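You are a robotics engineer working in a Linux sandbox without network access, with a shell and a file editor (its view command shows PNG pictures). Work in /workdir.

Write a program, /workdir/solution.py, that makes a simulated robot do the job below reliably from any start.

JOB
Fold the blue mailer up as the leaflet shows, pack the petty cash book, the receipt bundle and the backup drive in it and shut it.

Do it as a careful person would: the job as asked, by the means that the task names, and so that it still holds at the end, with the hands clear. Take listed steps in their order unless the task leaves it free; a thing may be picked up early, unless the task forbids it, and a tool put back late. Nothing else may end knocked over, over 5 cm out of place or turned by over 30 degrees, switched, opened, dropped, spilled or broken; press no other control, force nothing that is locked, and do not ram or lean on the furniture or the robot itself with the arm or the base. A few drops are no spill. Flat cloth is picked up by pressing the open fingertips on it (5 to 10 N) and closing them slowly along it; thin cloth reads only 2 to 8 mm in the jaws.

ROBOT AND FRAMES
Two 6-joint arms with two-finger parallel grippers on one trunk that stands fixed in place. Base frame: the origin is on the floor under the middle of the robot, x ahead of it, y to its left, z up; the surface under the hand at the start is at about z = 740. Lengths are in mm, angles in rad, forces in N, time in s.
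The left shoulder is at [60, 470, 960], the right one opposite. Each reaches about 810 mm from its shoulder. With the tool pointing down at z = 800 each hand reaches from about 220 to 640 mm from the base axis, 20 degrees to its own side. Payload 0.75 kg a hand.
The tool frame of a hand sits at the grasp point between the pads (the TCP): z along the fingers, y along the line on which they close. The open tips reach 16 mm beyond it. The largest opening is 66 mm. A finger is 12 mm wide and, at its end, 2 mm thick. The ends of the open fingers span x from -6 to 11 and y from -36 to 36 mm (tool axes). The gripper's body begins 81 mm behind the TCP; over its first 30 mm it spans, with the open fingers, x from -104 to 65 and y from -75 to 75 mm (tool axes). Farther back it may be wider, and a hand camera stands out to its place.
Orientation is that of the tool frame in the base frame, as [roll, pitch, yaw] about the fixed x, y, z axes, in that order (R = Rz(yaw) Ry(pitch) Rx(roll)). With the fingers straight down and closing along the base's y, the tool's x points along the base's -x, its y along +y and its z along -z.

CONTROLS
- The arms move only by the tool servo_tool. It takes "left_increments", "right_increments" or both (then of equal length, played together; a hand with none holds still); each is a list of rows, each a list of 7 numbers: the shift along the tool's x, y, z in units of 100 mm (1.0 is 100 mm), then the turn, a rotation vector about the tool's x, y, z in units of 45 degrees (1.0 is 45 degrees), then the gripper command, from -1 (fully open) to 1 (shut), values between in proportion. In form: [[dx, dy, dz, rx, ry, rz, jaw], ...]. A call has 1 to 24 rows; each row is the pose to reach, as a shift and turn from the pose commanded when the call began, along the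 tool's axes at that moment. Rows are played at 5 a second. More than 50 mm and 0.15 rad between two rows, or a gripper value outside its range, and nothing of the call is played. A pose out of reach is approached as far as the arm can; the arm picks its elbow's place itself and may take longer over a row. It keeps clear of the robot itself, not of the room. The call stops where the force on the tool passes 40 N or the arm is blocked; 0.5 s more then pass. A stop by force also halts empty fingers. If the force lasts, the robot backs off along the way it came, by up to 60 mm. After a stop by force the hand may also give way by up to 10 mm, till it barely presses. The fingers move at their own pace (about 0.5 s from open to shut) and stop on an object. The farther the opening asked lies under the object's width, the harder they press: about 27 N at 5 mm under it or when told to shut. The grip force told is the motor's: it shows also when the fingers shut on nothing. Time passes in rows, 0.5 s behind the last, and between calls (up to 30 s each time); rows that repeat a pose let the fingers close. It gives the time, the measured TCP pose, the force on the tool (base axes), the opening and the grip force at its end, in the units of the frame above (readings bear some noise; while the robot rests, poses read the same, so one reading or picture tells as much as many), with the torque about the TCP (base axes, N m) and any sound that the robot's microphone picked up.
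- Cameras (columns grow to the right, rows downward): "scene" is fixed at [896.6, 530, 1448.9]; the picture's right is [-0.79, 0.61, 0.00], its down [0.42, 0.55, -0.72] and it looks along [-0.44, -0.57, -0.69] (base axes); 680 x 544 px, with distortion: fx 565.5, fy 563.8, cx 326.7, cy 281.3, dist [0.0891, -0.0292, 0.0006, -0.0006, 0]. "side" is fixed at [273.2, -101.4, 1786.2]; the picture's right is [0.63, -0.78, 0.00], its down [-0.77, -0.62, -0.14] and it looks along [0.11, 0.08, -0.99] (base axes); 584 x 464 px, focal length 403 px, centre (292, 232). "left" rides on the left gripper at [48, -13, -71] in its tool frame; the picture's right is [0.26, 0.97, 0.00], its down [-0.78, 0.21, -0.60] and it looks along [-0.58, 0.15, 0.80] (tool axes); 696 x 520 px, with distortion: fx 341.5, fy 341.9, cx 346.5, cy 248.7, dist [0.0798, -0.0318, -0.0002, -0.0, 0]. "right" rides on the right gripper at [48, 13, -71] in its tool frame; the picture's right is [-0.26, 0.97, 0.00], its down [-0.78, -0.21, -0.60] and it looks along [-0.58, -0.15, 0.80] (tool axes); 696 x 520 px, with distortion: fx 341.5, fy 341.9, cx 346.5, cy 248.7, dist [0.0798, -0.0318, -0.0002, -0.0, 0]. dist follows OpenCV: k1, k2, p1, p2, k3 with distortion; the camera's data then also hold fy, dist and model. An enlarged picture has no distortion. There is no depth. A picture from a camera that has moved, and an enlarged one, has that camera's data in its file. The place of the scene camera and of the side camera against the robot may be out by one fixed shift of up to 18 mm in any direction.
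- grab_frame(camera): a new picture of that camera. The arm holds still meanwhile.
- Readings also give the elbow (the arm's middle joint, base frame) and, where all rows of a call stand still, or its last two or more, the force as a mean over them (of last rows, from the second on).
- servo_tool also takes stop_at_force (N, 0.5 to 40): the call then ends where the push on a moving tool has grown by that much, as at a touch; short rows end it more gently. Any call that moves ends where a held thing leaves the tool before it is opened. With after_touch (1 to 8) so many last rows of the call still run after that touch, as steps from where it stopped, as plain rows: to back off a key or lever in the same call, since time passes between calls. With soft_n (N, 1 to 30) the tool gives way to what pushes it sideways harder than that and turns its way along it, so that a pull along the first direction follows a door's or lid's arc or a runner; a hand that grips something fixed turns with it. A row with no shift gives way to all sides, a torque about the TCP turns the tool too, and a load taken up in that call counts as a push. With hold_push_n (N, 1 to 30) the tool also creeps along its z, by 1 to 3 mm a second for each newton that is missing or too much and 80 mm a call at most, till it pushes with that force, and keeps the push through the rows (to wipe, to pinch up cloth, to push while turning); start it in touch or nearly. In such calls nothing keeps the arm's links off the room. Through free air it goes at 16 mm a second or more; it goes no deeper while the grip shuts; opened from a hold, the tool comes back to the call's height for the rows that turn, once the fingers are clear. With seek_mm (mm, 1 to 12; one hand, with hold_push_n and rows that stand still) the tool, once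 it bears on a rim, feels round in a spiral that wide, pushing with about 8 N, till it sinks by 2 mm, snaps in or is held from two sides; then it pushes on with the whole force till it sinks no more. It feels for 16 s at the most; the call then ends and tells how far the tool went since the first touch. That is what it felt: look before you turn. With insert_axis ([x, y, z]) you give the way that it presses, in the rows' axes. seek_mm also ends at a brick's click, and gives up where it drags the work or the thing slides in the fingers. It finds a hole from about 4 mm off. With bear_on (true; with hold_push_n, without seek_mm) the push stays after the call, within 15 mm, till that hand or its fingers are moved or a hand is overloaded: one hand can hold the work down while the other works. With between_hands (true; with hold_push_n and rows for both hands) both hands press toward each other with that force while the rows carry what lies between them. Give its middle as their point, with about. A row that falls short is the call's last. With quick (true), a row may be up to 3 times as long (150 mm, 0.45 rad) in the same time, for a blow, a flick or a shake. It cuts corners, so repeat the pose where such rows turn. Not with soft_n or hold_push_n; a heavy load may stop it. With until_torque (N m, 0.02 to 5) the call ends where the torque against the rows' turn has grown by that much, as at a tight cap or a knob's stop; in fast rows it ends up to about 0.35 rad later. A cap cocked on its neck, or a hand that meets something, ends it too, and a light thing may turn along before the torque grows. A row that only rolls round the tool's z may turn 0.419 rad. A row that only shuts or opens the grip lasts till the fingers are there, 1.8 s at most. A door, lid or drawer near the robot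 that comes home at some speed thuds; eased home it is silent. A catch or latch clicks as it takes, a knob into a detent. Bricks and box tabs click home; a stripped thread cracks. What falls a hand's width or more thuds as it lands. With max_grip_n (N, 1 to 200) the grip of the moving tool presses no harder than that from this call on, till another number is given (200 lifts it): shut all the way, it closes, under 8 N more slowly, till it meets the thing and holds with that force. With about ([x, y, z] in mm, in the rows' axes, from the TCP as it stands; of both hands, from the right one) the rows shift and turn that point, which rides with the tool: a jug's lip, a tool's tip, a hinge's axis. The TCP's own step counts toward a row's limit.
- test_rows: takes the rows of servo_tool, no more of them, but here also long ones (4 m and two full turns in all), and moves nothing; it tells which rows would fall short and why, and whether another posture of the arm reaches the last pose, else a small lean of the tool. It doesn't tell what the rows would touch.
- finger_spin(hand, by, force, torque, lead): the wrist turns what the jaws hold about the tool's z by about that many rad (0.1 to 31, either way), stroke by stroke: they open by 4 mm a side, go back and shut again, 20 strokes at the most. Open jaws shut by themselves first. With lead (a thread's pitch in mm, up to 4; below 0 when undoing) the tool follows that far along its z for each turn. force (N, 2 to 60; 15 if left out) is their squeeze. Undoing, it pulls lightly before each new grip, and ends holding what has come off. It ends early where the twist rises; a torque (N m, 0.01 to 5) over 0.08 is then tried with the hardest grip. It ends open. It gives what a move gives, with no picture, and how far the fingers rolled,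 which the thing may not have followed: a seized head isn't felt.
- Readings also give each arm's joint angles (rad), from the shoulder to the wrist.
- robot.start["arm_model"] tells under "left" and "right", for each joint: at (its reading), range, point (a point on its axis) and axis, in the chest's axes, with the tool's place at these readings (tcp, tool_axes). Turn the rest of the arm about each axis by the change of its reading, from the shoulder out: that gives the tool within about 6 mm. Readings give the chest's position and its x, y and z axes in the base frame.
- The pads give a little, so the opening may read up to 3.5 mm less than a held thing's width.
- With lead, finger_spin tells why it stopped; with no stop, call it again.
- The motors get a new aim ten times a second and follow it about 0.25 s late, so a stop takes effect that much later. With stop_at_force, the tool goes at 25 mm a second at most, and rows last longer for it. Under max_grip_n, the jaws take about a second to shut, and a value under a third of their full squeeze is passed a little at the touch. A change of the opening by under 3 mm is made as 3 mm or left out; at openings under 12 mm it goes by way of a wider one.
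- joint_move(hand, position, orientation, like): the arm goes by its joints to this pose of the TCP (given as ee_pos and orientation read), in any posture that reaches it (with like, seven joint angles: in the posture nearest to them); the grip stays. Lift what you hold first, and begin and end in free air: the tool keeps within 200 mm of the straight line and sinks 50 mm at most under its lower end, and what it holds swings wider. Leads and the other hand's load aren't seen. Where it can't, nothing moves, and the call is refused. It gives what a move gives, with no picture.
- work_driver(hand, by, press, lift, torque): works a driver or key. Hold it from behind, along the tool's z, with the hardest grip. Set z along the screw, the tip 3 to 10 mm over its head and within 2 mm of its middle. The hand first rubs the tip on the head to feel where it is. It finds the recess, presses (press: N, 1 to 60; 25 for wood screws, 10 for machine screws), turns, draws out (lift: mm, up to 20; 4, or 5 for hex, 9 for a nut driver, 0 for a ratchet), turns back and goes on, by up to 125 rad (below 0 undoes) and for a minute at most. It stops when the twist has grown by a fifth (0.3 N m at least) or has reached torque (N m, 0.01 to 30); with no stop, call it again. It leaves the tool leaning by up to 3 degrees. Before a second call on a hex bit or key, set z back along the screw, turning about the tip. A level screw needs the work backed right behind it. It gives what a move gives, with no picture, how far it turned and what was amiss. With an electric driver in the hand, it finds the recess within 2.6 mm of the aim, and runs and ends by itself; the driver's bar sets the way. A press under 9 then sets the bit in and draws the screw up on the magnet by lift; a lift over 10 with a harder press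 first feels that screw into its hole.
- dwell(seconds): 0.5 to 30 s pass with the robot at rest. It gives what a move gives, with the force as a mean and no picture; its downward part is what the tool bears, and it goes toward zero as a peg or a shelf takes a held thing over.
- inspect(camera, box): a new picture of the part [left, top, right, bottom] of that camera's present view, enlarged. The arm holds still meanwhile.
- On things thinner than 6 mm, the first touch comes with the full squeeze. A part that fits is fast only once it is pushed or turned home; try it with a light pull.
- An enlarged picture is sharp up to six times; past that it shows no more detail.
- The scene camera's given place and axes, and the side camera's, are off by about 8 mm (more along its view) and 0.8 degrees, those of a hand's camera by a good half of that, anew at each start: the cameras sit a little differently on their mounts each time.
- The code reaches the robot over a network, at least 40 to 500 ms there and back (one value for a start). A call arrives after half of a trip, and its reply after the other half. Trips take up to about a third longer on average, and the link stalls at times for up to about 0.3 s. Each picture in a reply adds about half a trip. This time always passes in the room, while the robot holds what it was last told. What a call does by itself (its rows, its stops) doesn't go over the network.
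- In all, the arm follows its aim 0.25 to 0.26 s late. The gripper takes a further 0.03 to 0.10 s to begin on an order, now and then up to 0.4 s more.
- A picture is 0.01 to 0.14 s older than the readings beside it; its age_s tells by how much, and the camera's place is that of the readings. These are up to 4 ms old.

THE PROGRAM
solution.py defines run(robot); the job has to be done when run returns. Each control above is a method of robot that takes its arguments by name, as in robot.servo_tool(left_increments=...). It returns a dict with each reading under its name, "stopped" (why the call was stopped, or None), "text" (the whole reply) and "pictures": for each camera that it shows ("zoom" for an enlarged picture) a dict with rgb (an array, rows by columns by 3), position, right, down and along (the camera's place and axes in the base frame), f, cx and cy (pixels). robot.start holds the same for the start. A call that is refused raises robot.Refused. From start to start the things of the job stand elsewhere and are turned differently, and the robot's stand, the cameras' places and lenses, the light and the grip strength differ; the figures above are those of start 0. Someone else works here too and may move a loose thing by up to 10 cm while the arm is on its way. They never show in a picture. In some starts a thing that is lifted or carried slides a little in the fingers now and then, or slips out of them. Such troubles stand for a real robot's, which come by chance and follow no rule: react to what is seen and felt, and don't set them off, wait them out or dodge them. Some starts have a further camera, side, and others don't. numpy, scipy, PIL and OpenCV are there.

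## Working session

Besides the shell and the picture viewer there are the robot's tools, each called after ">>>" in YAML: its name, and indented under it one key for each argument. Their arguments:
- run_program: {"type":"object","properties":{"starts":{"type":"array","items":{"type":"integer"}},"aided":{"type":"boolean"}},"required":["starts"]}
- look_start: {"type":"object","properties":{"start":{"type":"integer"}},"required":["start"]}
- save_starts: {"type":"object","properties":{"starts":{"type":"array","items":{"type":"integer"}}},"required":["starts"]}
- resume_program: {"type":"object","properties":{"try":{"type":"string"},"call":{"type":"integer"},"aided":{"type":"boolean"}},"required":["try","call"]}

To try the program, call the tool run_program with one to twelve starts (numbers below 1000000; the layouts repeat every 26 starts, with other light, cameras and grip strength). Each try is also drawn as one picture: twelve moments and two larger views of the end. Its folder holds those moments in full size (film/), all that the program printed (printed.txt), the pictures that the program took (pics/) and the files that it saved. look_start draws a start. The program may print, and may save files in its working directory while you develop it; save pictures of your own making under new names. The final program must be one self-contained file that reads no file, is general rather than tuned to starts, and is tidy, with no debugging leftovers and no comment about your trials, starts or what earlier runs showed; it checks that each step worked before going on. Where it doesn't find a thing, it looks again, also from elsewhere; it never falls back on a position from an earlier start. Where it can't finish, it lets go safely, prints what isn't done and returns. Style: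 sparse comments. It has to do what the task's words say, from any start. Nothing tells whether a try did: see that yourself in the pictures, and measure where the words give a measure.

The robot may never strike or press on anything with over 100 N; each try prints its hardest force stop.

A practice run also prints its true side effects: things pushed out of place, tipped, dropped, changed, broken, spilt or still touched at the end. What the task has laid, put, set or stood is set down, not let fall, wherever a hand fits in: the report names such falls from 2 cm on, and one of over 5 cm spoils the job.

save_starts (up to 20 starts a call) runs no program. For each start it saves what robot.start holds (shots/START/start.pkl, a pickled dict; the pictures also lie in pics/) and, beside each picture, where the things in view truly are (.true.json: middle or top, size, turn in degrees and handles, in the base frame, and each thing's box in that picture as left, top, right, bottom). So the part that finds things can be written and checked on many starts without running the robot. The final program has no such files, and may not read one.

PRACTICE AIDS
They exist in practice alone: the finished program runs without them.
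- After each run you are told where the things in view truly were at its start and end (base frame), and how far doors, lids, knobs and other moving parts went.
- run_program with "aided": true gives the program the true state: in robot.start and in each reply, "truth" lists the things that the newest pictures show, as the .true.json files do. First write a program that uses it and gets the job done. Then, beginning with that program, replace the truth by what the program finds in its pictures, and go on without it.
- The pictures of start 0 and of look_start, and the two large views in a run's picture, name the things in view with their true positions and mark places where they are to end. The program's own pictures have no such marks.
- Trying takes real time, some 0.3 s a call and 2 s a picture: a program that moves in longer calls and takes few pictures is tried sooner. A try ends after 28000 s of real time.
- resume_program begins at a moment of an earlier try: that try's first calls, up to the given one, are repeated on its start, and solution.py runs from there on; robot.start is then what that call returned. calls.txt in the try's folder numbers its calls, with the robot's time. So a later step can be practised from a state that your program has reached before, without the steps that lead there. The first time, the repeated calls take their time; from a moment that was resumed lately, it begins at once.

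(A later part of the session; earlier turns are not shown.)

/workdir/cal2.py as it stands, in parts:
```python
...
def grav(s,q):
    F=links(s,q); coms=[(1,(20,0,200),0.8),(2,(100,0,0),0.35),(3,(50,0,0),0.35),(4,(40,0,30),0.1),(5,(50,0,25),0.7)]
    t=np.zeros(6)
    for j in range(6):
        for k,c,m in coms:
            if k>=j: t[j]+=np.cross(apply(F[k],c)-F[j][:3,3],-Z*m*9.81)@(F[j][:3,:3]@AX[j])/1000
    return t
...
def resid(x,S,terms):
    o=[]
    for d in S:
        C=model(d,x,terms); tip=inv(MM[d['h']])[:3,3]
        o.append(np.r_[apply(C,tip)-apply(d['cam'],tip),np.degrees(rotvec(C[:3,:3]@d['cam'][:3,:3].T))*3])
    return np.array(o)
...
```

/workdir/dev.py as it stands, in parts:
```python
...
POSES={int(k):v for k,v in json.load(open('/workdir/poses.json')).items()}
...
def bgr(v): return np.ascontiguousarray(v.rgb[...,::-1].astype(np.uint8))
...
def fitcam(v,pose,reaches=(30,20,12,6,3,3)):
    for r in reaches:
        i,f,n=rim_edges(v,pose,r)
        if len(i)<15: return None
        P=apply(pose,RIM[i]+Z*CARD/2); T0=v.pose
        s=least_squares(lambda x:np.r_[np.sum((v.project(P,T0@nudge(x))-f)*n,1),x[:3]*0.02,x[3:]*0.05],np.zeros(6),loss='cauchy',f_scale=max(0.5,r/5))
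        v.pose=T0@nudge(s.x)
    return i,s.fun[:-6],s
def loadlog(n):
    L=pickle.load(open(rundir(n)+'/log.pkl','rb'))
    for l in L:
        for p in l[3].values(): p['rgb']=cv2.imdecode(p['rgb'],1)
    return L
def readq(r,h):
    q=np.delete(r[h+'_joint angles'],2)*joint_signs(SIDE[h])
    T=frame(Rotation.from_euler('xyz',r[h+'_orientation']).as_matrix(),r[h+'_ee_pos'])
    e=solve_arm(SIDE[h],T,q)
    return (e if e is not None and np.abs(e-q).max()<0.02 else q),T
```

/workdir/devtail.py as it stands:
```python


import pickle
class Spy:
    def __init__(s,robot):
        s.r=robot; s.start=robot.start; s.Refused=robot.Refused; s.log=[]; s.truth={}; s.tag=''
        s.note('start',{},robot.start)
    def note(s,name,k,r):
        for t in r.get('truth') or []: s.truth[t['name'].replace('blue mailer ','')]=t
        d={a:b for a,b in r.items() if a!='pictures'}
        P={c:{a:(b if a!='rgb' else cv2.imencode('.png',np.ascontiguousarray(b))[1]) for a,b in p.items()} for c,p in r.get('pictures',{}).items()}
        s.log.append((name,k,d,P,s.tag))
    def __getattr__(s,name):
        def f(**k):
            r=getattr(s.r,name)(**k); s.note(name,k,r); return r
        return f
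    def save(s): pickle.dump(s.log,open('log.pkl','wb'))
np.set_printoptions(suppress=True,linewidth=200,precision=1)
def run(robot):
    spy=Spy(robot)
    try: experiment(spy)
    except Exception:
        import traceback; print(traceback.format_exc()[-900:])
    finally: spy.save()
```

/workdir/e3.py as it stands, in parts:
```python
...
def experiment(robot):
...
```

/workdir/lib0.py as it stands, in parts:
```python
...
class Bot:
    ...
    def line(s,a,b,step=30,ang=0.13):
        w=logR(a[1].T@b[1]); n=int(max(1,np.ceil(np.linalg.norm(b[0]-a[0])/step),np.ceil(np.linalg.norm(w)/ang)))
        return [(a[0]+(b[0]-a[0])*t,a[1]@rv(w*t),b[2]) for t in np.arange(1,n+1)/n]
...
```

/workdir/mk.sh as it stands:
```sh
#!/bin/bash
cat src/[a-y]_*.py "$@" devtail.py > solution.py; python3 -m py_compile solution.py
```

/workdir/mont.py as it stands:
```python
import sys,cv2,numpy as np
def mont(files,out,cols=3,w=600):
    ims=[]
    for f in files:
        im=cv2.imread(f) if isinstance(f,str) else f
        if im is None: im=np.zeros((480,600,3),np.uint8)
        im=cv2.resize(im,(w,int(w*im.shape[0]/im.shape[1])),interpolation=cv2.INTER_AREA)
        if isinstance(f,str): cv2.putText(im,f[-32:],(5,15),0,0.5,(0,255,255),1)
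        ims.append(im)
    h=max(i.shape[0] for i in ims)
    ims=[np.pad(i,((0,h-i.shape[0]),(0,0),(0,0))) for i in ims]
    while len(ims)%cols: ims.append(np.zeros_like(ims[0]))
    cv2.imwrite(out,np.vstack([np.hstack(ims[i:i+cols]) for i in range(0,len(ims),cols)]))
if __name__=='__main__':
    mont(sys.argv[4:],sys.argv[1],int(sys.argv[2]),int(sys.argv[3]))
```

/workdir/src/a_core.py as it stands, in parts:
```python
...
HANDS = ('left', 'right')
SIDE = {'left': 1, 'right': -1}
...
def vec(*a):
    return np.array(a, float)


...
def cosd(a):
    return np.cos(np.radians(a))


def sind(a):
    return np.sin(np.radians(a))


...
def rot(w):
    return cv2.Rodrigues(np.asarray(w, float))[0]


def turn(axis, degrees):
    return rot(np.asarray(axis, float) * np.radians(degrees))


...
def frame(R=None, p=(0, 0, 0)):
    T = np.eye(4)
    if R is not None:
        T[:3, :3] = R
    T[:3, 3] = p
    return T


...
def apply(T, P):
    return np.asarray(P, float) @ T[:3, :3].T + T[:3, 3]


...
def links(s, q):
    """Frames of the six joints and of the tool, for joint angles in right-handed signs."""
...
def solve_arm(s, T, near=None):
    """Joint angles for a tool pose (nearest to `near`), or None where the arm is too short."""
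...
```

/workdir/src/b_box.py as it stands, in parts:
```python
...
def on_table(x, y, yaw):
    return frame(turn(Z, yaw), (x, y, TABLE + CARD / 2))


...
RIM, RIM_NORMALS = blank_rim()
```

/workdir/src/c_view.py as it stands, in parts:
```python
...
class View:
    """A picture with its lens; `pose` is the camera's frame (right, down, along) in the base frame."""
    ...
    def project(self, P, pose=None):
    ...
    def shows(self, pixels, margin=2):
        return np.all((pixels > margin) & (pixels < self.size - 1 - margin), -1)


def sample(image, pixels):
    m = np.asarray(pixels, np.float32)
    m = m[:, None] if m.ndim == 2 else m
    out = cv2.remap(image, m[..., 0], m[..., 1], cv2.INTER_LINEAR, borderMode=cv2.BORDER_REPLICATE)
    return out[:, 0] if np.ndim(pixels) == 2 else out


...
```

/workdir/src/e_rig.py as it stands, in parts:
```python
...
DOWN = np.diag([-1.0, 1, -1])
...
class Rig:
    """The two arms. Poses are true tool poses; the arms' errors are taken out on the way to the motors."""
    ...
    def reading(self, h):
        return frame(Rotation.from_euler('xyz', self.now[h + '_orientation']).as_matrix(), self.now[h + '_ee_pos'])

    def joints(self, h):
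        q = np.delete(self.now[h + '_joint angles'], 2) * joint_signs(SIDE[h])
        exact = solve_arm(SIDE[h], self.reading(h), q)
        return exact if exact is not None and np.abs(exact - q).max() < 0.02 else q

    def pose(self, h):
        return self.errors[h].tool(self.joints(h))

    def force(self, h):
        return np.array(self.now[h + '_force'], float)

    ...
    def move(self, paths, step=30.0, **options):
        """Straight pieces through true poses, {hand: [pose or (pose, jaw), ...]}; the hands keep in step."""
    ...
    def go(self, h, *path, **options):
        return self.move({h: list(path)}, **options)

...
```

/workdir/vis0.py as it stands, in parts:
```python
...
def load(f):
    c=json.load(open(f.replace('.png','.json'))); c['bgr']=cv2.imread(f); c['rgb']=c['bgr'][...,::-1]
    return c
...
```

View /workdir/tmp/a.png

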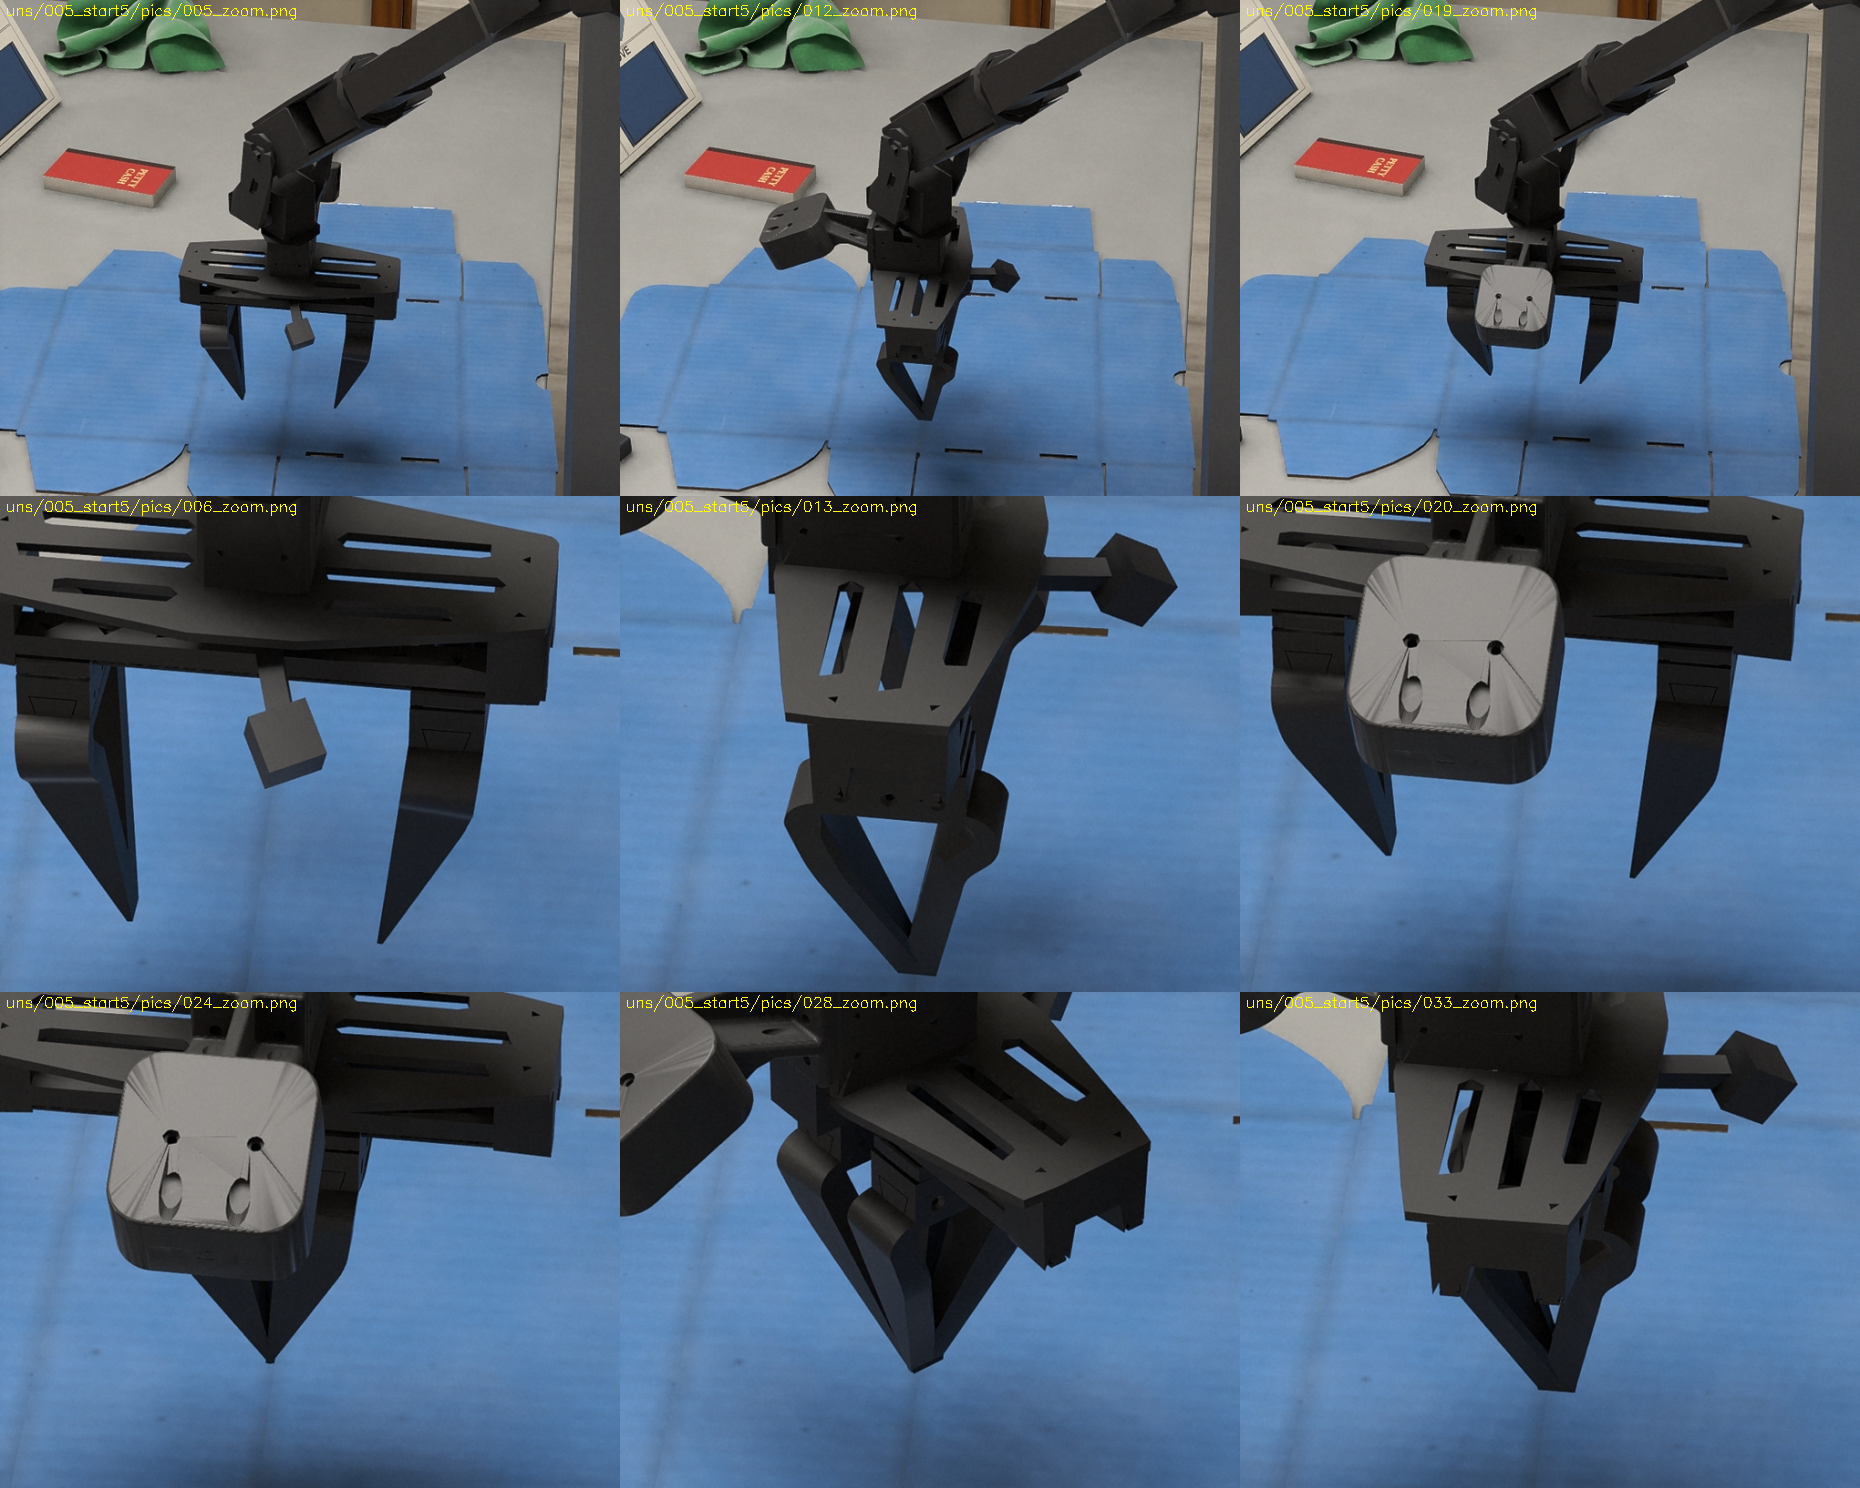

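```bash
cd /workdir; cat > hull.py <<'E'
from cal2 import *
from scipy import ndimage
S=[d for d in D if d['s']==5 and d['h']=='left']
w=np.r_[np.full(6,.1),np.full(3,.05),np.full(3,1.5)]
x=least_squares(lambda x:np.r_[resid(x,S,'').ravel(),x*w],np.zeros(12)).x; print(x)
L=loadlog(5); pose=on_table(*POSES[5]); obs=[]
for name,k,r,P,_ in L:
    if 'left_ee_pos' in r: last=r
    if name=='grab_frame' and k['camera']=='scene': sv=View(P['scene']); fitcam(sv,pose)
    if name=='inspect':
        v=View(P['zoom']); v.pose=sv.pose; q,_=readq(last,'left')
        obs.append((v,links(1,q+np.radians(x[:6]))[-1],last['left_gripper_width']))
def mask(v):
    r=v.rgb; m=(r[...,2]<r[...,0]*1.3+22)&(r.max(-1)<125)|(r.max(-1)<52)
    return ndimage.binary_fill_holes(m).astype(np.float32)
G=np.stack(np.meshgrid(np.arange(-40,40.1,.5),np.arange(20,70,.5),np.arange(-70,21,1.),indexing='ij'),-1); sh=G.shape[:3]; G=G.reshape(-1,3)
for sg in (1,-1):
    keep=np.ones(len(G),bool)
    for v,T,wd in obs:
        if v.focal[0]<3000: continue
        Q=(G-vec(0,(66-wd)/2,0))*vec(1,sg,1); px=v.project(apply(T,Q)); ok=v.shows(px); m=cv2.dilate(mask(v),np.ones((3,3)))
        pi=np.clip(px.round().astype(int),0,v.size.astype(int)-1)
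        keep&=~ok|(m[pi[:,1],pi[:,0]]>0)
    K=G[keep]
    for z in (20,18,17,16,15,14,12,10,5,0,-10,-20,-30,-40,-45,-50,-55,-60):
        k=K[K[:,2]==z]
        if len(k): print(sg,z,'x',k[:,0].min(),k[:,0].max(),'y',k[:,1].min(),k[:,1].max())
ims=[]
for i in (0,4,8):
    v,T,wd=obs[i]; im=cv2.resize(bgr(v),None,fx=1.5,fy=1.5)
    for lo,hi in [((-22,-75,-97),(28,75,-70)),((-104,-23,-122),(-55,23,-80)),((42,-22,-86),(65,0,-64)),((-35,-25,-215),(25,25,-97))]:
        C=np.array([[a,b,c] for a in(lo[0],hi[0]) for b in(lo[1],hi[1]) for c in(lo[2],hi[2])]); px=v.project(apply(T,C))*1.5
        for a in range(8):
            for b in(1,2,4):
                if not a&b: cv2.line(im,tuple(px[a].astype(int)),tuple(px[a|b].astype(int)),(0,255,255),1)
    ims.append(im[100:720,200:820])
mont(ims,'tmp/a.png',3,620)
E
python3 hull.py
```

```text
[ 0.1  -0.44  0.34 -0.97 -0.41 -1.18 -1.63 -3.29 -0.49 -0.37  0.19  0.14]
1 17 x -1.0 8.5 y 33.5 34.0
1 16 x -2.0 8.5 y 33.0 35.0
1 15 x -3.0 9.0 y 33.0 35.5
1 14 x -3.0 9.0 y 32.5 36.5
1 12 x -4.0 9.5 y 33.0 37.5
1 10 x -5.0 10.0 y 33.0 39.0
1 5 x -7.5 11.0 y 33.5 41.5
1 0 x -9.5 12.0 y 34.0 44.0
1 -10 x -14.0 14.0 y 35.0 49.5
1 -20 x -19.0 16.5 y 35.5 53.5
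1 -30 x -23.5 23.0 y 37.0 55.0
1 -40 x -27.0 26.0 y 36.5 56.5
1 -45 x -28.0 27.0 y 36.0 60.0
1 -50 x -26.5 27.5 y 36.0 67.5
1 -55 x -25.5 28.5 y 33.5 69.5
1 -60 x -24.5 29.0 y 34.0 69.5
-1 18 x 0.0 7.5 y 34.0 35.5
-1 17 x -1.5 8.5 y 33.5 36.0
-1 16 x -2.0 9.0 y 33.0 37.0
-1 15 x -2.5 9.0 y 33.0 37.5
-1 14 x -3.0 9.0 y 33.0 38.0
-1 12 x -3.5 9.5 y 33.0 39.0
-1 10 x -4.5 10.0 y 33.0 40.0
-1 5 x -7.0 11.5 y 34.0 43.5
-1 0 x -9.0 12.0 y 34.5 46.5
-1 -10 x -14.0 13.5 y 35.0 52.0
-1 -20 x -18.0 15.5 y 36.0 56.0
-1 -30 x -22.5 19.5 y 37.5 57.0
-1 -40 x -30.5 25.5 y 20.0 58.0
-1 -45 x -34.5 27.0 y 20.0 61.0
-1 -50 x -36.0 27.5 y 20.0 62.0
-1 -55 x -40.0 28.5 y 20.0 69.5
-1 -60 x -40.0 29.0 y 20.0 69.5
```

View /workdir/tmp/a.png

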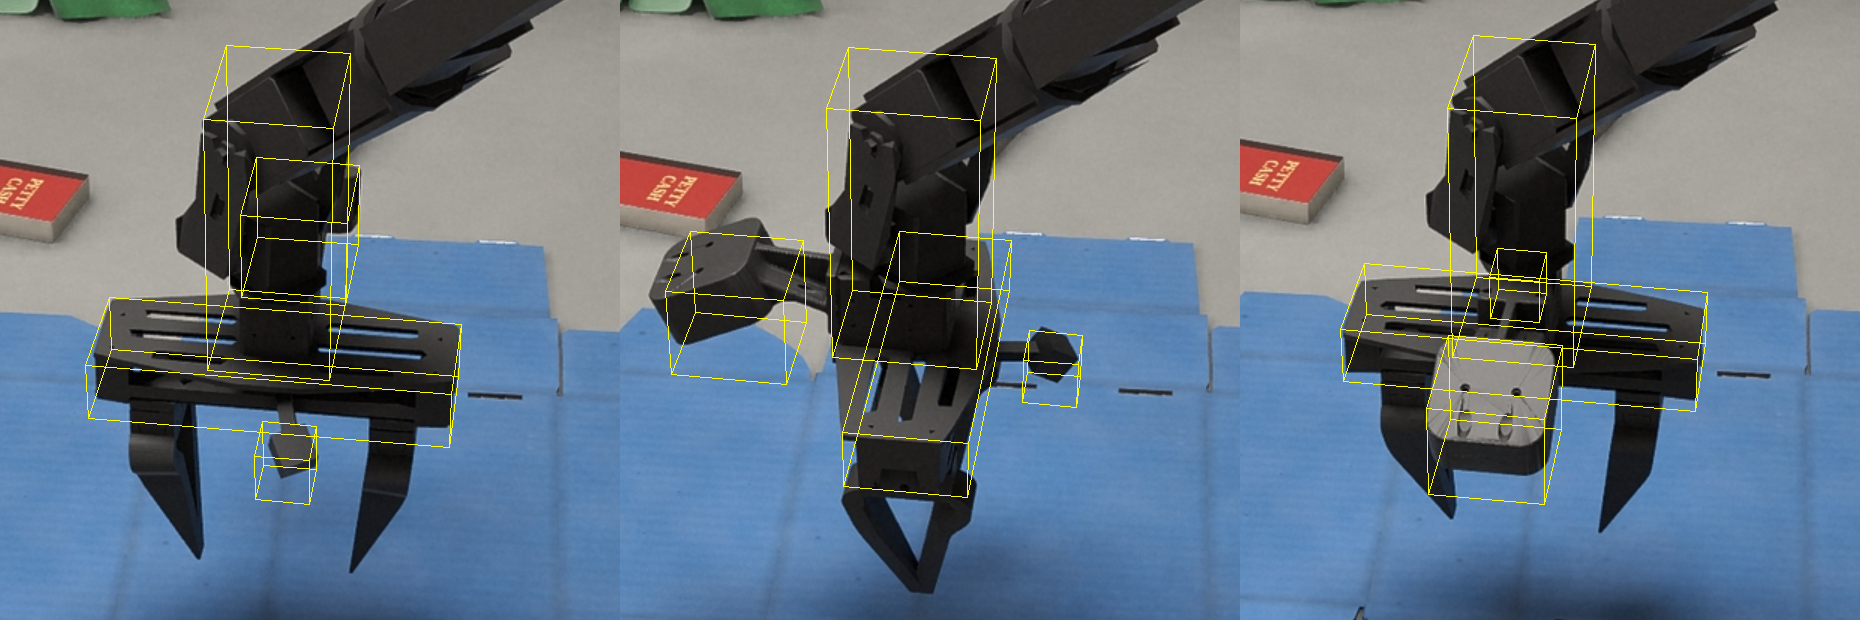

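```bash
cd /workdir
python3 - <<'E'
from dev import *
for s in range(0,20):
    r=pickle.load(open(f'shots/{s}/start.pkl','rb')); pose=on_table(*POSES[s]); o=f'{s:2d} '
    for c in ('scene','side','left','right'):
        v=View(r['pictures'][c])
        a=v.project(apply(pose,RIM-25*RIM_NORMALS)); b=v.project(apply(pose,RIM+30*RIM_NORMALS))
        A=sample(v.rgb,a[v.shows(a)]); B=sample(v.rgb,b[v.shows(b)])
        A=A[A[:,2]-A[:,0]>35]; B=B[(B[:,2]-B[:,0]<25)&(B[:,0]>75)]
        o+=f'{np.median(A,0).astype(int)}{np.median(B,0).astype(int)} | '
    print(o)
E
```

```text
 0 [ 81 121 172][156 157 157] | [ 81 123 178][138 141 142] | [ 81 122 173][171 172 172] | [ 84 131 185][163 169 170] | 
 1 [115 156 204][208 197 186] | [ 98 131 173][180 167 156] | [138 177 226][254 233 217] | [107 141 181][187 171 157] | 
 2 [ 86 120 154][160 151 136] | [ 78 113 148][139 135 122] | [ 83 120 156][157 155 142] | [108 148 186][213 202 181] | 
 3 [115 158 214][195 188 182] | [ 86 123 165][154 153 145] | [104 141 185][185 178 167] | [101 140 185][192 185 174] | 
 4 [ 92 130 183][182 176 174] | [ 70 105 147][140 140 135] | [ 93 131 177][182 177 172] | [ 87 122 160][168 159 147] | 
 5 [ 88 128 172][170 167 160] | [ 80 119 163][151 153 150] | [ 91 134 181][176 177 171] | [113 150 197][216 192 180] | 
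 6 [ 88 124 167][171 165 159] | [104 143 191][181 171 162] | [107 154 213][205 202 201] | [109 146 193][199 185 175] | 
 7 [ 98 134 178][181 172 163] | [ 80 113 155][143 137 130] | [103 146 195][192 187 180] | [ 97 137 183][188 178 170] | 
 8 [ 84 117 153][171 170 159] | [ 68  98 128][119 117 107] | [ 88 127 163][177 173 159] | [ 78 114 152][163 163 151] | 
 9 [ 77 112 157][153 152 149] | [ 78 110 148][135 132 122] | [ 88 127 165][174 168 155] | [ 81 117 157][168 166 156] | 
10 [ 75 104 133][133 124 108] | [ 73 100 128][126 118 105] | [ 92 120 155][195 178 162] | [ 93 128 170][178 167 155] | 
11 [111 157 208][150 151 146] | [101 138 176][174 165 150] | [108 152 200][199 197 188] | [109 155 205][205 206 196] | 
12 [ 97 140 197][191 187 183] | [ 66  99 138][127 131 128] | [105 143 187][207 191 178] | [ 96 135 180][182 175 166] | 
13 [ 80 120 164][153 156 151] | [ 74 108 147][140 137 128] | [ 86 128 170][170 168 157] | [ 94 138 185][177 177 169] | 
14 [ 84 130 182][162 168 169] | [ 80 114 162][148 147 145] | [105 153 217][197 197 201] | [ 92 133 182][174 172 168] | 
15 [104 145 180][193 189 173] | [ 87 120 157][169 161 152] | [116 149 184][223 199 178] | [ 99 138 178][186 179 164] | 
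16 [ 76 104 139][149 141 129] | [ 85 114 152][168 156 144] | [ 95 124 157][176 161 147] | [109 145 190][203 188 176] | 
17 [ 82 119 166][135 134 131] | [ 67  97 137][122 121 118] | [ 98 145 195][183 184 176] | [ 97 136 181][185 177 168] | 
18 [ 96 125 155][168 154 146] | [ 75 104 135][151 142 126] | [ 78 107 135][156 146 130] | [ 79 110 140][164 156 139] | 
19 [ 86 115 144][161 148 130] | [ 64  89 116][118 111 100] | [109 151 195][204 196 182] | [102 138 170][186 179 161] | 
```

```bash
cd /workdir; cat > fr.py <<'E'
from cal2 import *
for s in (0,5,15):
    L=loadlog(f'004_start{s}'); r=L[0][2]; aim={h:readq(r,h)[1] for h in HANDS}; rows={h:[] for h in HANDS}
    for name,k,r,P,_ in L:
        if name!='servo_tool': continue
        for h in HANDS:
            if h+'_increments' in k:
                Ts=[aim[h]]+[aim[h]@frame(rot(np.array(x[3:6])*np.pi/4),np.array(x[:3])*100) for x in k[h+'_increments']]
                aim[h]=Ts[-1]; q,T=readq(r,h); qc=solve_arm(SIDE[h],aim[h],q); qp=solve_arm(SIDE[h],Ts[-2],q)
                if qc is not None and qp is not None: rows[h].append((np.degrees(q-qc),np.degrees(qc-qp),grav(SIDE[h],q),T[:3,3]-aim[h][:3,3],r[h+'_force']))
    for h in HANDS:
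        E,V,G,P,F=map(np.array,zip(*rows[h][:33])); o=''
        for j in range(6):
            A=np.c_[np.ones(len(E)),np.tanh(V[:,j]/0.15),G[:,j]]; c=np.linalg.lstsq(A,E[:,j],rcond=None)[0]
            o+=f' |{c} {np.std(E[:,j]):.2f}>{np.std(E[:,j]-A@c):.2f}'
        print(s,h,o,'\n   pos',P.mean(0),P.std(0),'F',F.std(0))
        if s==0 and h=='left': print(np.c_[E,V,P,F][:14].round(1))
E
python3 fr.py
```

```text
0 left  |[ 0.02 -0.19  0.  ] 0.24>0.16 |[-0.23 -1.2   0.06] 1.21>0.41 |[-0.46 -0.65  0.23] 0.72>0.26 |[ 0.05 -0.31 -0.79] 0.45>0.34 |[-0.17 -0.42 -0.18] 0.48>0.25 |[ 0.07 -0.25  1.07] 0.42>0.33 
   pos [ 0.13  0.31 -1.72] [1.84 2.33 7.1 ] F [7.06 7.21 1.5 ]
[[  0.3   0.6  -0.4  -0.6   0.    0.5   4.5  -2.7   1.6  -0.    1.    4.5   2.2  -0.9  -1.    7.1  -1.5   1.6]
 [  0.   -1.1   1.    0.3   0.    0.   -2.    4.2  -5.5   0.7  -1.6  -9.3  -2.1   3.7   4.4  -6.1   7.5  -1.2]
 [ -0.1   1.4  -0.5  -0.5   0.1  -0.1   1.   -0.9   1.3   0.7  -0.2   8.    0.2  -2.6  -7.3   8.   -4.2  -0.2]
 [  0.   -1.    1.    0.5  -0.7   0.3  -1.6   4.4  -6.7  -0.7   3.   -9.    1.3   1.8   4.   -6.5   9.3  -0.5]
 [ -0.1   1.4  -0.3  -1.3   0.6   1.5   1.   -1.    0.6   2.1  -1.9  -7.6  -1.7  -3.5  -9.5   7.1  -3.6  -0.8]
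 [  0.3  -0.9  -0.   -0.3   0.2  -0.2  -1.4   0.3   0.3   2.5  -0.8   4.4   2.3  -0.5   6.9  -2.1   1.7   1.7]
 [  0.2   1.3   0.4  -0.2   0.2  -0.5  -0.2  -0.9   0.3   2.3  -1.8   5.5  -2.6   3.6 -13.6   3.3  -3.6  -2.8]
 [  0.3  -1.2   1.    0.9  -0.6   0.2  -1.3   5.5  -5.2  -6.2   3.9  -1.2   4.2   3.4   4.9  -7.6   8.6   1.2]
 [ -0.1   1.7  -0.8  -0.4   0.5  -0.3   0.2  -2.3   3.9   3.2  -3.5   5.2  -2.4  -0.4  -9.6   6.5  -7.2  -2.2]
 [ -0.2  -0.8   0.6   0.4   0.4  -0.2   2.8   1.5  -2.2  -5.2  -3.2   4.2  -2.8   1.1   4.3  -7.3   5.7   1. ]
 [  0.3   1.7  -0.5  -0.4   0.2   0.2  -0.6  -1.2   2.    1.1  -0.5   5.5  -0.1   2.  -11.7   7.2  -6.9  -1.6]
 [  0.3  -1.1   1.2  -0.5  -0.7   0.1  -4.1  11.1 -22.    5.4  14.5  -2.8   0.1   1.7   4.2  -8.1   9.2  -0.7]
 [  0.2   1.7  -0.4   0.2   0.1   0.4  -0.5  -1.4   2.   -0.1  -1.9  -7.4   1.6   1.8 -13.3   7.1  -8.5  -0.2]
 [ -0.3   1.4  -0.6  -0.2   0.5  -0.4   0.3  -2.3   4.    3.3  -3.1   4.8  -1.7  -2.1  -7.1   5.1  -7.2  -0.3]]
0 right  |[-0.02 -0.13  0.  ] 0.18>0.13 |[-0.12 -1.07  0.09] 1.03>0.42 |[ 0.63 -0.44 -0.22] 0.61>0.47 |[ 0.2  -0.27 -0.25] 0.34>0.24 |[ 0.16 -0.32 -0.08] 0.42>0.28 |[-0.12 -0.26  0.18] 0.36>0.25 
   pos [-0.59 -0.05 -2.67] [1.51 1.75 7.06] F [6.39 7.15 1.41]
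5 left  |[-0.  -0.2  0. ] 0.24>0.14 |[ 1.14 -0.9  -0.08] 1.03>0.49 |[-0.3  -0.48  0.08] 0.63>0.41 |[-0.3  -0.41 -0.71] 0.44>0.27 |[ 0.15 -0.3   0.47] 0.45>0.31 |[ 0.24 -0.24  2.  ] 0.45>0.37 
   pos [-0.9  -0.65 -3.57] [1.58 1.97 6.48] F [5.36 4.8  1.54]
5 right  |[-0.03 -0.15  0.  ] 0.20>0.14 |[-1.24 -1.11  0.23] 1.09>0.57 |[-0.5  -0.53  0.11] 0.70>0.49 |[ 0.3  -0.22  0.98] 0.36>0.24 |[ 0.14 -0.3  -0.37] 0.42>0.32 |[-0.14 -0.38 -0.83] 0.44>0.22 
   pos [-0.63 -0.4  -4.81] [1.59 1.72 8.06] F [6.2  8.21 1.48]
15 left  |[ 0.04 -0.16  0.  ] 0.24>0.18 |[-0.32 -1.    0.13] 1.11>0.76 |[ 2.28 -0.34 -0.75] 0.97>0.93 |[-0.14 -0.22 -0.46] 0.35>0.29 |[ 0.21 -0.37  0.85] 0.60>0.47 |[ 0.02 -0.27  1.41] 0.43>0.32 
   pos [-0.05  0.05 -1.85] [1.75 2.36 7.  ] F [5.67 5.98 1.43]
15 right  |[ 0.   -0.14  0.  ] 0.19>0.13 |[-1.07 -1.14  0.23] 1.10>0.43 |[ 1.74 -0.51 -0.61] 0.73>0.58 |[-0.2  -0.19 -0.1 ] 0.29>0.22 |[ 0.23 -0.36  0.03] 0.50>0.36 |[ 0.1  -0.28  0.09] 0.38>0.26 
   pos [ 0.32 -1.   -4.21] [1.83 2.09 7.63] F [6.33 7.98 1.4 ]
```

```bash
cd /workdir; cat >> src/a_core.py <<'E'


def attitude(heading, tilt, spin):
    """Tool axes: turned by `spin` about the vertical, then the fingers swung by `tilt` from down toward `heading`."""
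    return turn(vec(sind(heading), -cosd(heading), 0), tilt) @ turn(Z, spin) @ np.diag([-1.0, 1, -1])
E
cat > e4.py <<'E'
def rep(rig,h,tag):
    q=rig.joints(h); qc=solve_arm(SIDE[h],rig.aim[h],q)
    print(tag,rig.now['time'],'aim',rig.aim[h][:3,3],'p',rig.reading(h)[:3,3],'dq',np.degrees(q-qc).round(2).tolist(),'F',rig.force(h))
def experiment(robot):
    rig=Rig(robot); h='left'
    rig.move({'right':[frame(DOWN,(330,-400,1030))]})
    R=attitude(-90,0,0)
    rig.go(h,(frame(R,(330,120,850)),1)); rep(rig,h,'a')
    for i in range(3): rig.now=robot.dwell(seconds=1.5); rep(rig,h,'dw')
    z=850
    for dz in (-4,-4,4,4,4,4,4,4,4):
        z+=dz; rig.go(h,frame(R,(330,120,z))); rep(rig,h,'s')
    rig.now=robot.dwell(seconds=5); rep(rig,h,'dw')
    for z in (765,755,750,745,740,735,730,725,735,745,755,765):
        rig.go(h,frame(R,(330,120,z)),step=10); rep(rig,h,'p')
    print(robot.log[-1][0], len(robot.log))
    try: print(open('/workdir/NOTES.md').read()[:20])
    except Exception as e: print(e)
E
./mk.sh e4.py
```

```text
(no output)
```

>>> run_program:
  starts: [0]
  aided: true

```text
start 0: the program ran to its end; ended at 44 s after 27 calls; force stops 2, the hardest at 40 N; side effects: none; picture: runs/006_start0/film.png
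truly, at the start (base frame, mm): blue mailer middle [327.0, 29.0, 741.0], turned -94.0 degrees; petty cash book middle [589.0, -198.0, 748.0], turned 42.0 degrees; blue mailer inside top [331.0, 28.0, 743.0], turned -94.0 degrees; receipt bundle middle [451.0, -220.0, 748.0], turned 59.0 degrees; backup drive middle [578.0, 288.0, 748.0], turned -13.0 degrees; blue mailer left back ear middle [437.0, 156.0, 741.0], turned to 0.0 degrees (shut 90.0, open 0.0); blue mailer left outer wall middle [338.0, 171.0, 741.0], turned to 0.0 degrees (shut 90.0, open 0.0); blue mailer left wall top middle [341.0, 209.0, 741.0], turned to 0.0 degrees (shut 90.0, open 0.0); blue mailer left inner wall middle [344.0, 246.0, 741.0], turned to 0.0 degrees (shut 90.0, open 0.0); blue mailer back wall middle [428.0, 21.0, 741.0], turned to -0.0 degrees (shut 90.0, open 0.0); blue mailer left lid wing middle [537.0, 136.0, 741.0], turned to 0.0 degrees (shut 90.0, open 0.0); blue mailer left front ear middle [238.0, 171.0, 741.0], turned to -0.0 degrees (shut 90.0, open 0.0); blue mailer lid middle [527.0, 14.0, 741.0], turned to 0.0 degrees (shut 90.0, open 0.0); blue mailer front wall middle [227.0, 36.0, 741.0], turned to 0.0 degrees (shut 90.0, open 0.0); blue mailer right front ear middle [218.0, -98.0, 741.0], turned to -0.0 degrees (shut 90.0, open 0.0); blue mailer right outer wall middle [317.0, -114.0, 741.0], turned to 0.0 degrees (shut 90.0, open 0.0)
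truly, at the end (base frame, mm): blue mailer middle [324.0, 33.0, 742.0], turned -94.0 degrees; petty cash book middle [589.0, -198.0, 748.0], turned 42.0 degrees; blue mailer inside top [328.0, 33.0, 743.0], turned -94.0 degrees; receipt bundle middle [451.0, -220.0, 748.0], turned 59.0 degrees; backup drive middle [578.0, 288.0, 748.0], turned -13.0 degrees; blue mailer left outer wall middle [335.0, 176.0, 742.0], turned to 0.0 degrees (shut 90.0, open 0.0); blue mailer left wall top middle [338.0, 214.0, 742.0], turned to 0.0 degrees (shut 90.0, open 0.0); blue mailer left back ear middle [434.0, 160.0, 742.0], turned to 0.0 degrees (shut 90.0, open 0.0); blue mailer left front ear middle [235.0, 175.0, 742.0], turned to 0.0 degrees (shut 90.0, open 0.0); blue mailer left inner wall middle [340.0, 251.0, 742.0], turned to 0.0 degrees (shut 90.0, open 0.0); blue mailer back wall middle [425.0, 26.0, 742.0], turned to -0.0 degrees (shut 90.0, open 0.0); blue mailer front wall middle [224.0, 41.0, 742.0], turned to 0.1 degrees (shut 90.0, open 0.0); blue mailer left lid wing middle [534.0, 141.0, 742.0], turned to 0.0 degrees (shut 90.0, open 0.0); blue mailer lid middle [524.0, 18.0, 741.0], turned to 0.0 degrees (shut 90.0, open 0.0); blue mailer right outer wall middle [314.0, -109.0, 742.0], turned to 0.0 degrees (shut 90.0, open 0.0); blue mailer right back ear middle [414.0, -109.0, 742.0], turned to 0.0 degrees (shut 90.0, open 0.0)
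truly, parts that move: blue mailer left back ear turns from 90 (shut) to 0 (open) degrees: 0 at the start, 0 to 0 on the way, 0 at the end; blue mailer left outer wall turns from 90 (shut) to 0 (open) degrees: 0 at the start, 0 to 0 on the way, 0 at the end; blue mailer left wall top turns from 90 (shut) to 0 (open) degrees: 0 at the start, 0 to 0 on the way, 0 at the end; blue mailer left inner wall turns from 90 (shut) to 0 (open) degrees: 0 at the start, 0 to 0 on the way, 0 at the end; blue mailer back wall turns from 90 (shut) to 0 (open) degrees: -0 at the start, -0 to -0 on the way, -0 at the end; blue mailer left lid wing turns from 90 (shut) to 0 (open) degrees: 0 at the start, 0 to 0 on the way, 0 at the end; blue mailer left front ear turns from 90 (shut) to 0 (open) degrees: -0 at the start, -0 to -0 on the way, 0 at the end; blue mailer lid turns from 90 (shut) to 0 (open) degrees: 0 at the start, 0 to 0 on the way, 0 at the end
 [0.7 1.2 1.7]
s 12.8 aim [330. 120. 846.] p [331.7 118.6 855.4] dq [-0.01, -1.18, -0.06, 0.19, 0.13, -0.06] F [ 1.  -1.   1.6]
s 13.8 aim [330. 120. 842.] p [332.  118.4 850.5] dq [-0.03, -1.0, -0.17, 0.27, 0.15, -0.2] F [ 0.6 -0.2  2.6]
s 14.8 aim [330. 120. 846.] p [331.8 118.7 850.2] dq [0.0, -0.57, 0.05, 0.2, -0.38, -0.12] F [-2.1  3.1  0.8]
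s 15.9 aim [330. 120. 850.] p [330.6 120.  850.3] dq [-0.03, -0.2, 0.28, 0.22, -0.48, -0.11] F [-1.8  2.6 -0.6]
s 17.0 aim [330. 120. 854.] p [329.3 121.7 850.6] dq [-0.03, 0.18, 0.44, 0.23, -0.37, -0.17] F [-2.   3.3 -1.5]
s 18.0 aim [330. 120. 858.] p [328.7 122.4 851.6] dq [-0.04, 0.59, 0.41, 0.25, -0.25, -0.14] F [-2.   3.8 -3.2]
s 19.1 aim [330. 120. 862.] p [328.4 123.  852.7] dq [-0.02, 0.96, 0.42, 0.24, -0.27, -0.17] F [-1.4  2.6 -3.3]
s 20.1 aim [330. 120. 866.] p [327.7 123.8 853.5] dq [-0.03, 1.24, 0.66, 0.24, -0.5, -0.16] F [ 0.2  1.2 -4.2]
s 21.2 aim [330. 120. 870.] p [327.4 124.1 856.4] dq [-0.04, 1.37, 0.67, 0.25, -0.44, -0.19] F [-0.2  1.1 -4.7]
dw 27.0 aim [330. 120. 870.] p [328.8 122.7 859.3] dq [0.01, 1.23, 0.27, 0.21, -0.23, -0.11] F [ 1.  -0.3 -3.4]
p 30.1 aim [330. 120. 765.] p [333.6 115.9 774.2] dq [-0.03, -0.94, -0.49, 0.22, 0.33, -0.2] F [ 1.5 -1.2  2.6]
p 31.2 aim [330. 120. 755.] p [333.8 115.7 764.2] dq [-0.06, -0.97, -0.45, 0.35, 0.24, -0.33] F [ 1.6 -1.1  2.2]
p 32.2 aim [330. 120. 750.] p [333.  116.4 758. ] dq [-0.08, -0.89, -0.28, 0.32, 0.16, -0.28] F [0.7 0.  3.4]
p 33.3 aim [330. 120. 745.] p [333.5 115.9 757.9] dq [-0.08, -1.53, -0.28, 0.35, 0.64, -0.29] F [-1.7  2.7 18.3]
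p 34.3 aim [330. 120. 740.] p [334.3 115.6 758. ] dq [-0.02, -2.25, -0.15, 0.35, 0.94, -0.28] F [-4.8  5.5 23.3]
p 35.4 aim [330. 120. 735.] p [335.1 114.4 757.8] dq [-0.0, -2.92, -0.04, 0.26, 1.04, -0.14] F [-7.5  8.4 27.8]
p 36.7 aim [335.8 111.8 758.3] p [335.8 111.8 758.3] dq [0.0, 0.0, 0.0, 0.0, 0.0, 0.0] F [-0.4 -0.3  0.1]
p 38.8 aim [337.  111.  758.4] p [337.  111.  758.4] dq [0.0, 0.0, 0.0, 0.0, 0.0, 0.0] F [-0.9  0.2 -0.5]
p 40.2 aim [330. 120. 735.] p [338.1 110.9 758. ] dq [0.04, -2.84, -0.21, 0.24, -0.02, -0.06] F [-5.   6.5 21.3]
p 41.3 aim [330. 120. 745.] p [338.  111.  758.1] dq [0.03, -1.52, -0.3, 0.25, -1.25, -0.2] F [ 2.2 -2.7 10.7]
p 42.4 aim [330. 120. 755.] p [334.9 115.2 758. ] dq [0.03, -0.18, -0.42, 0.3, -0.91, -0.27] F [ 2.8 -3.1  1.9]
p 43.5 aim [330. 120. 765.] p [331.5 119.8 757.9] dq [0.05, 1.05, -0.26, 0.27, -0.82, -0.22] F [ 4.3 -5.7 -3.2]
servo_tool 28
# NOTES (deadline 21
```

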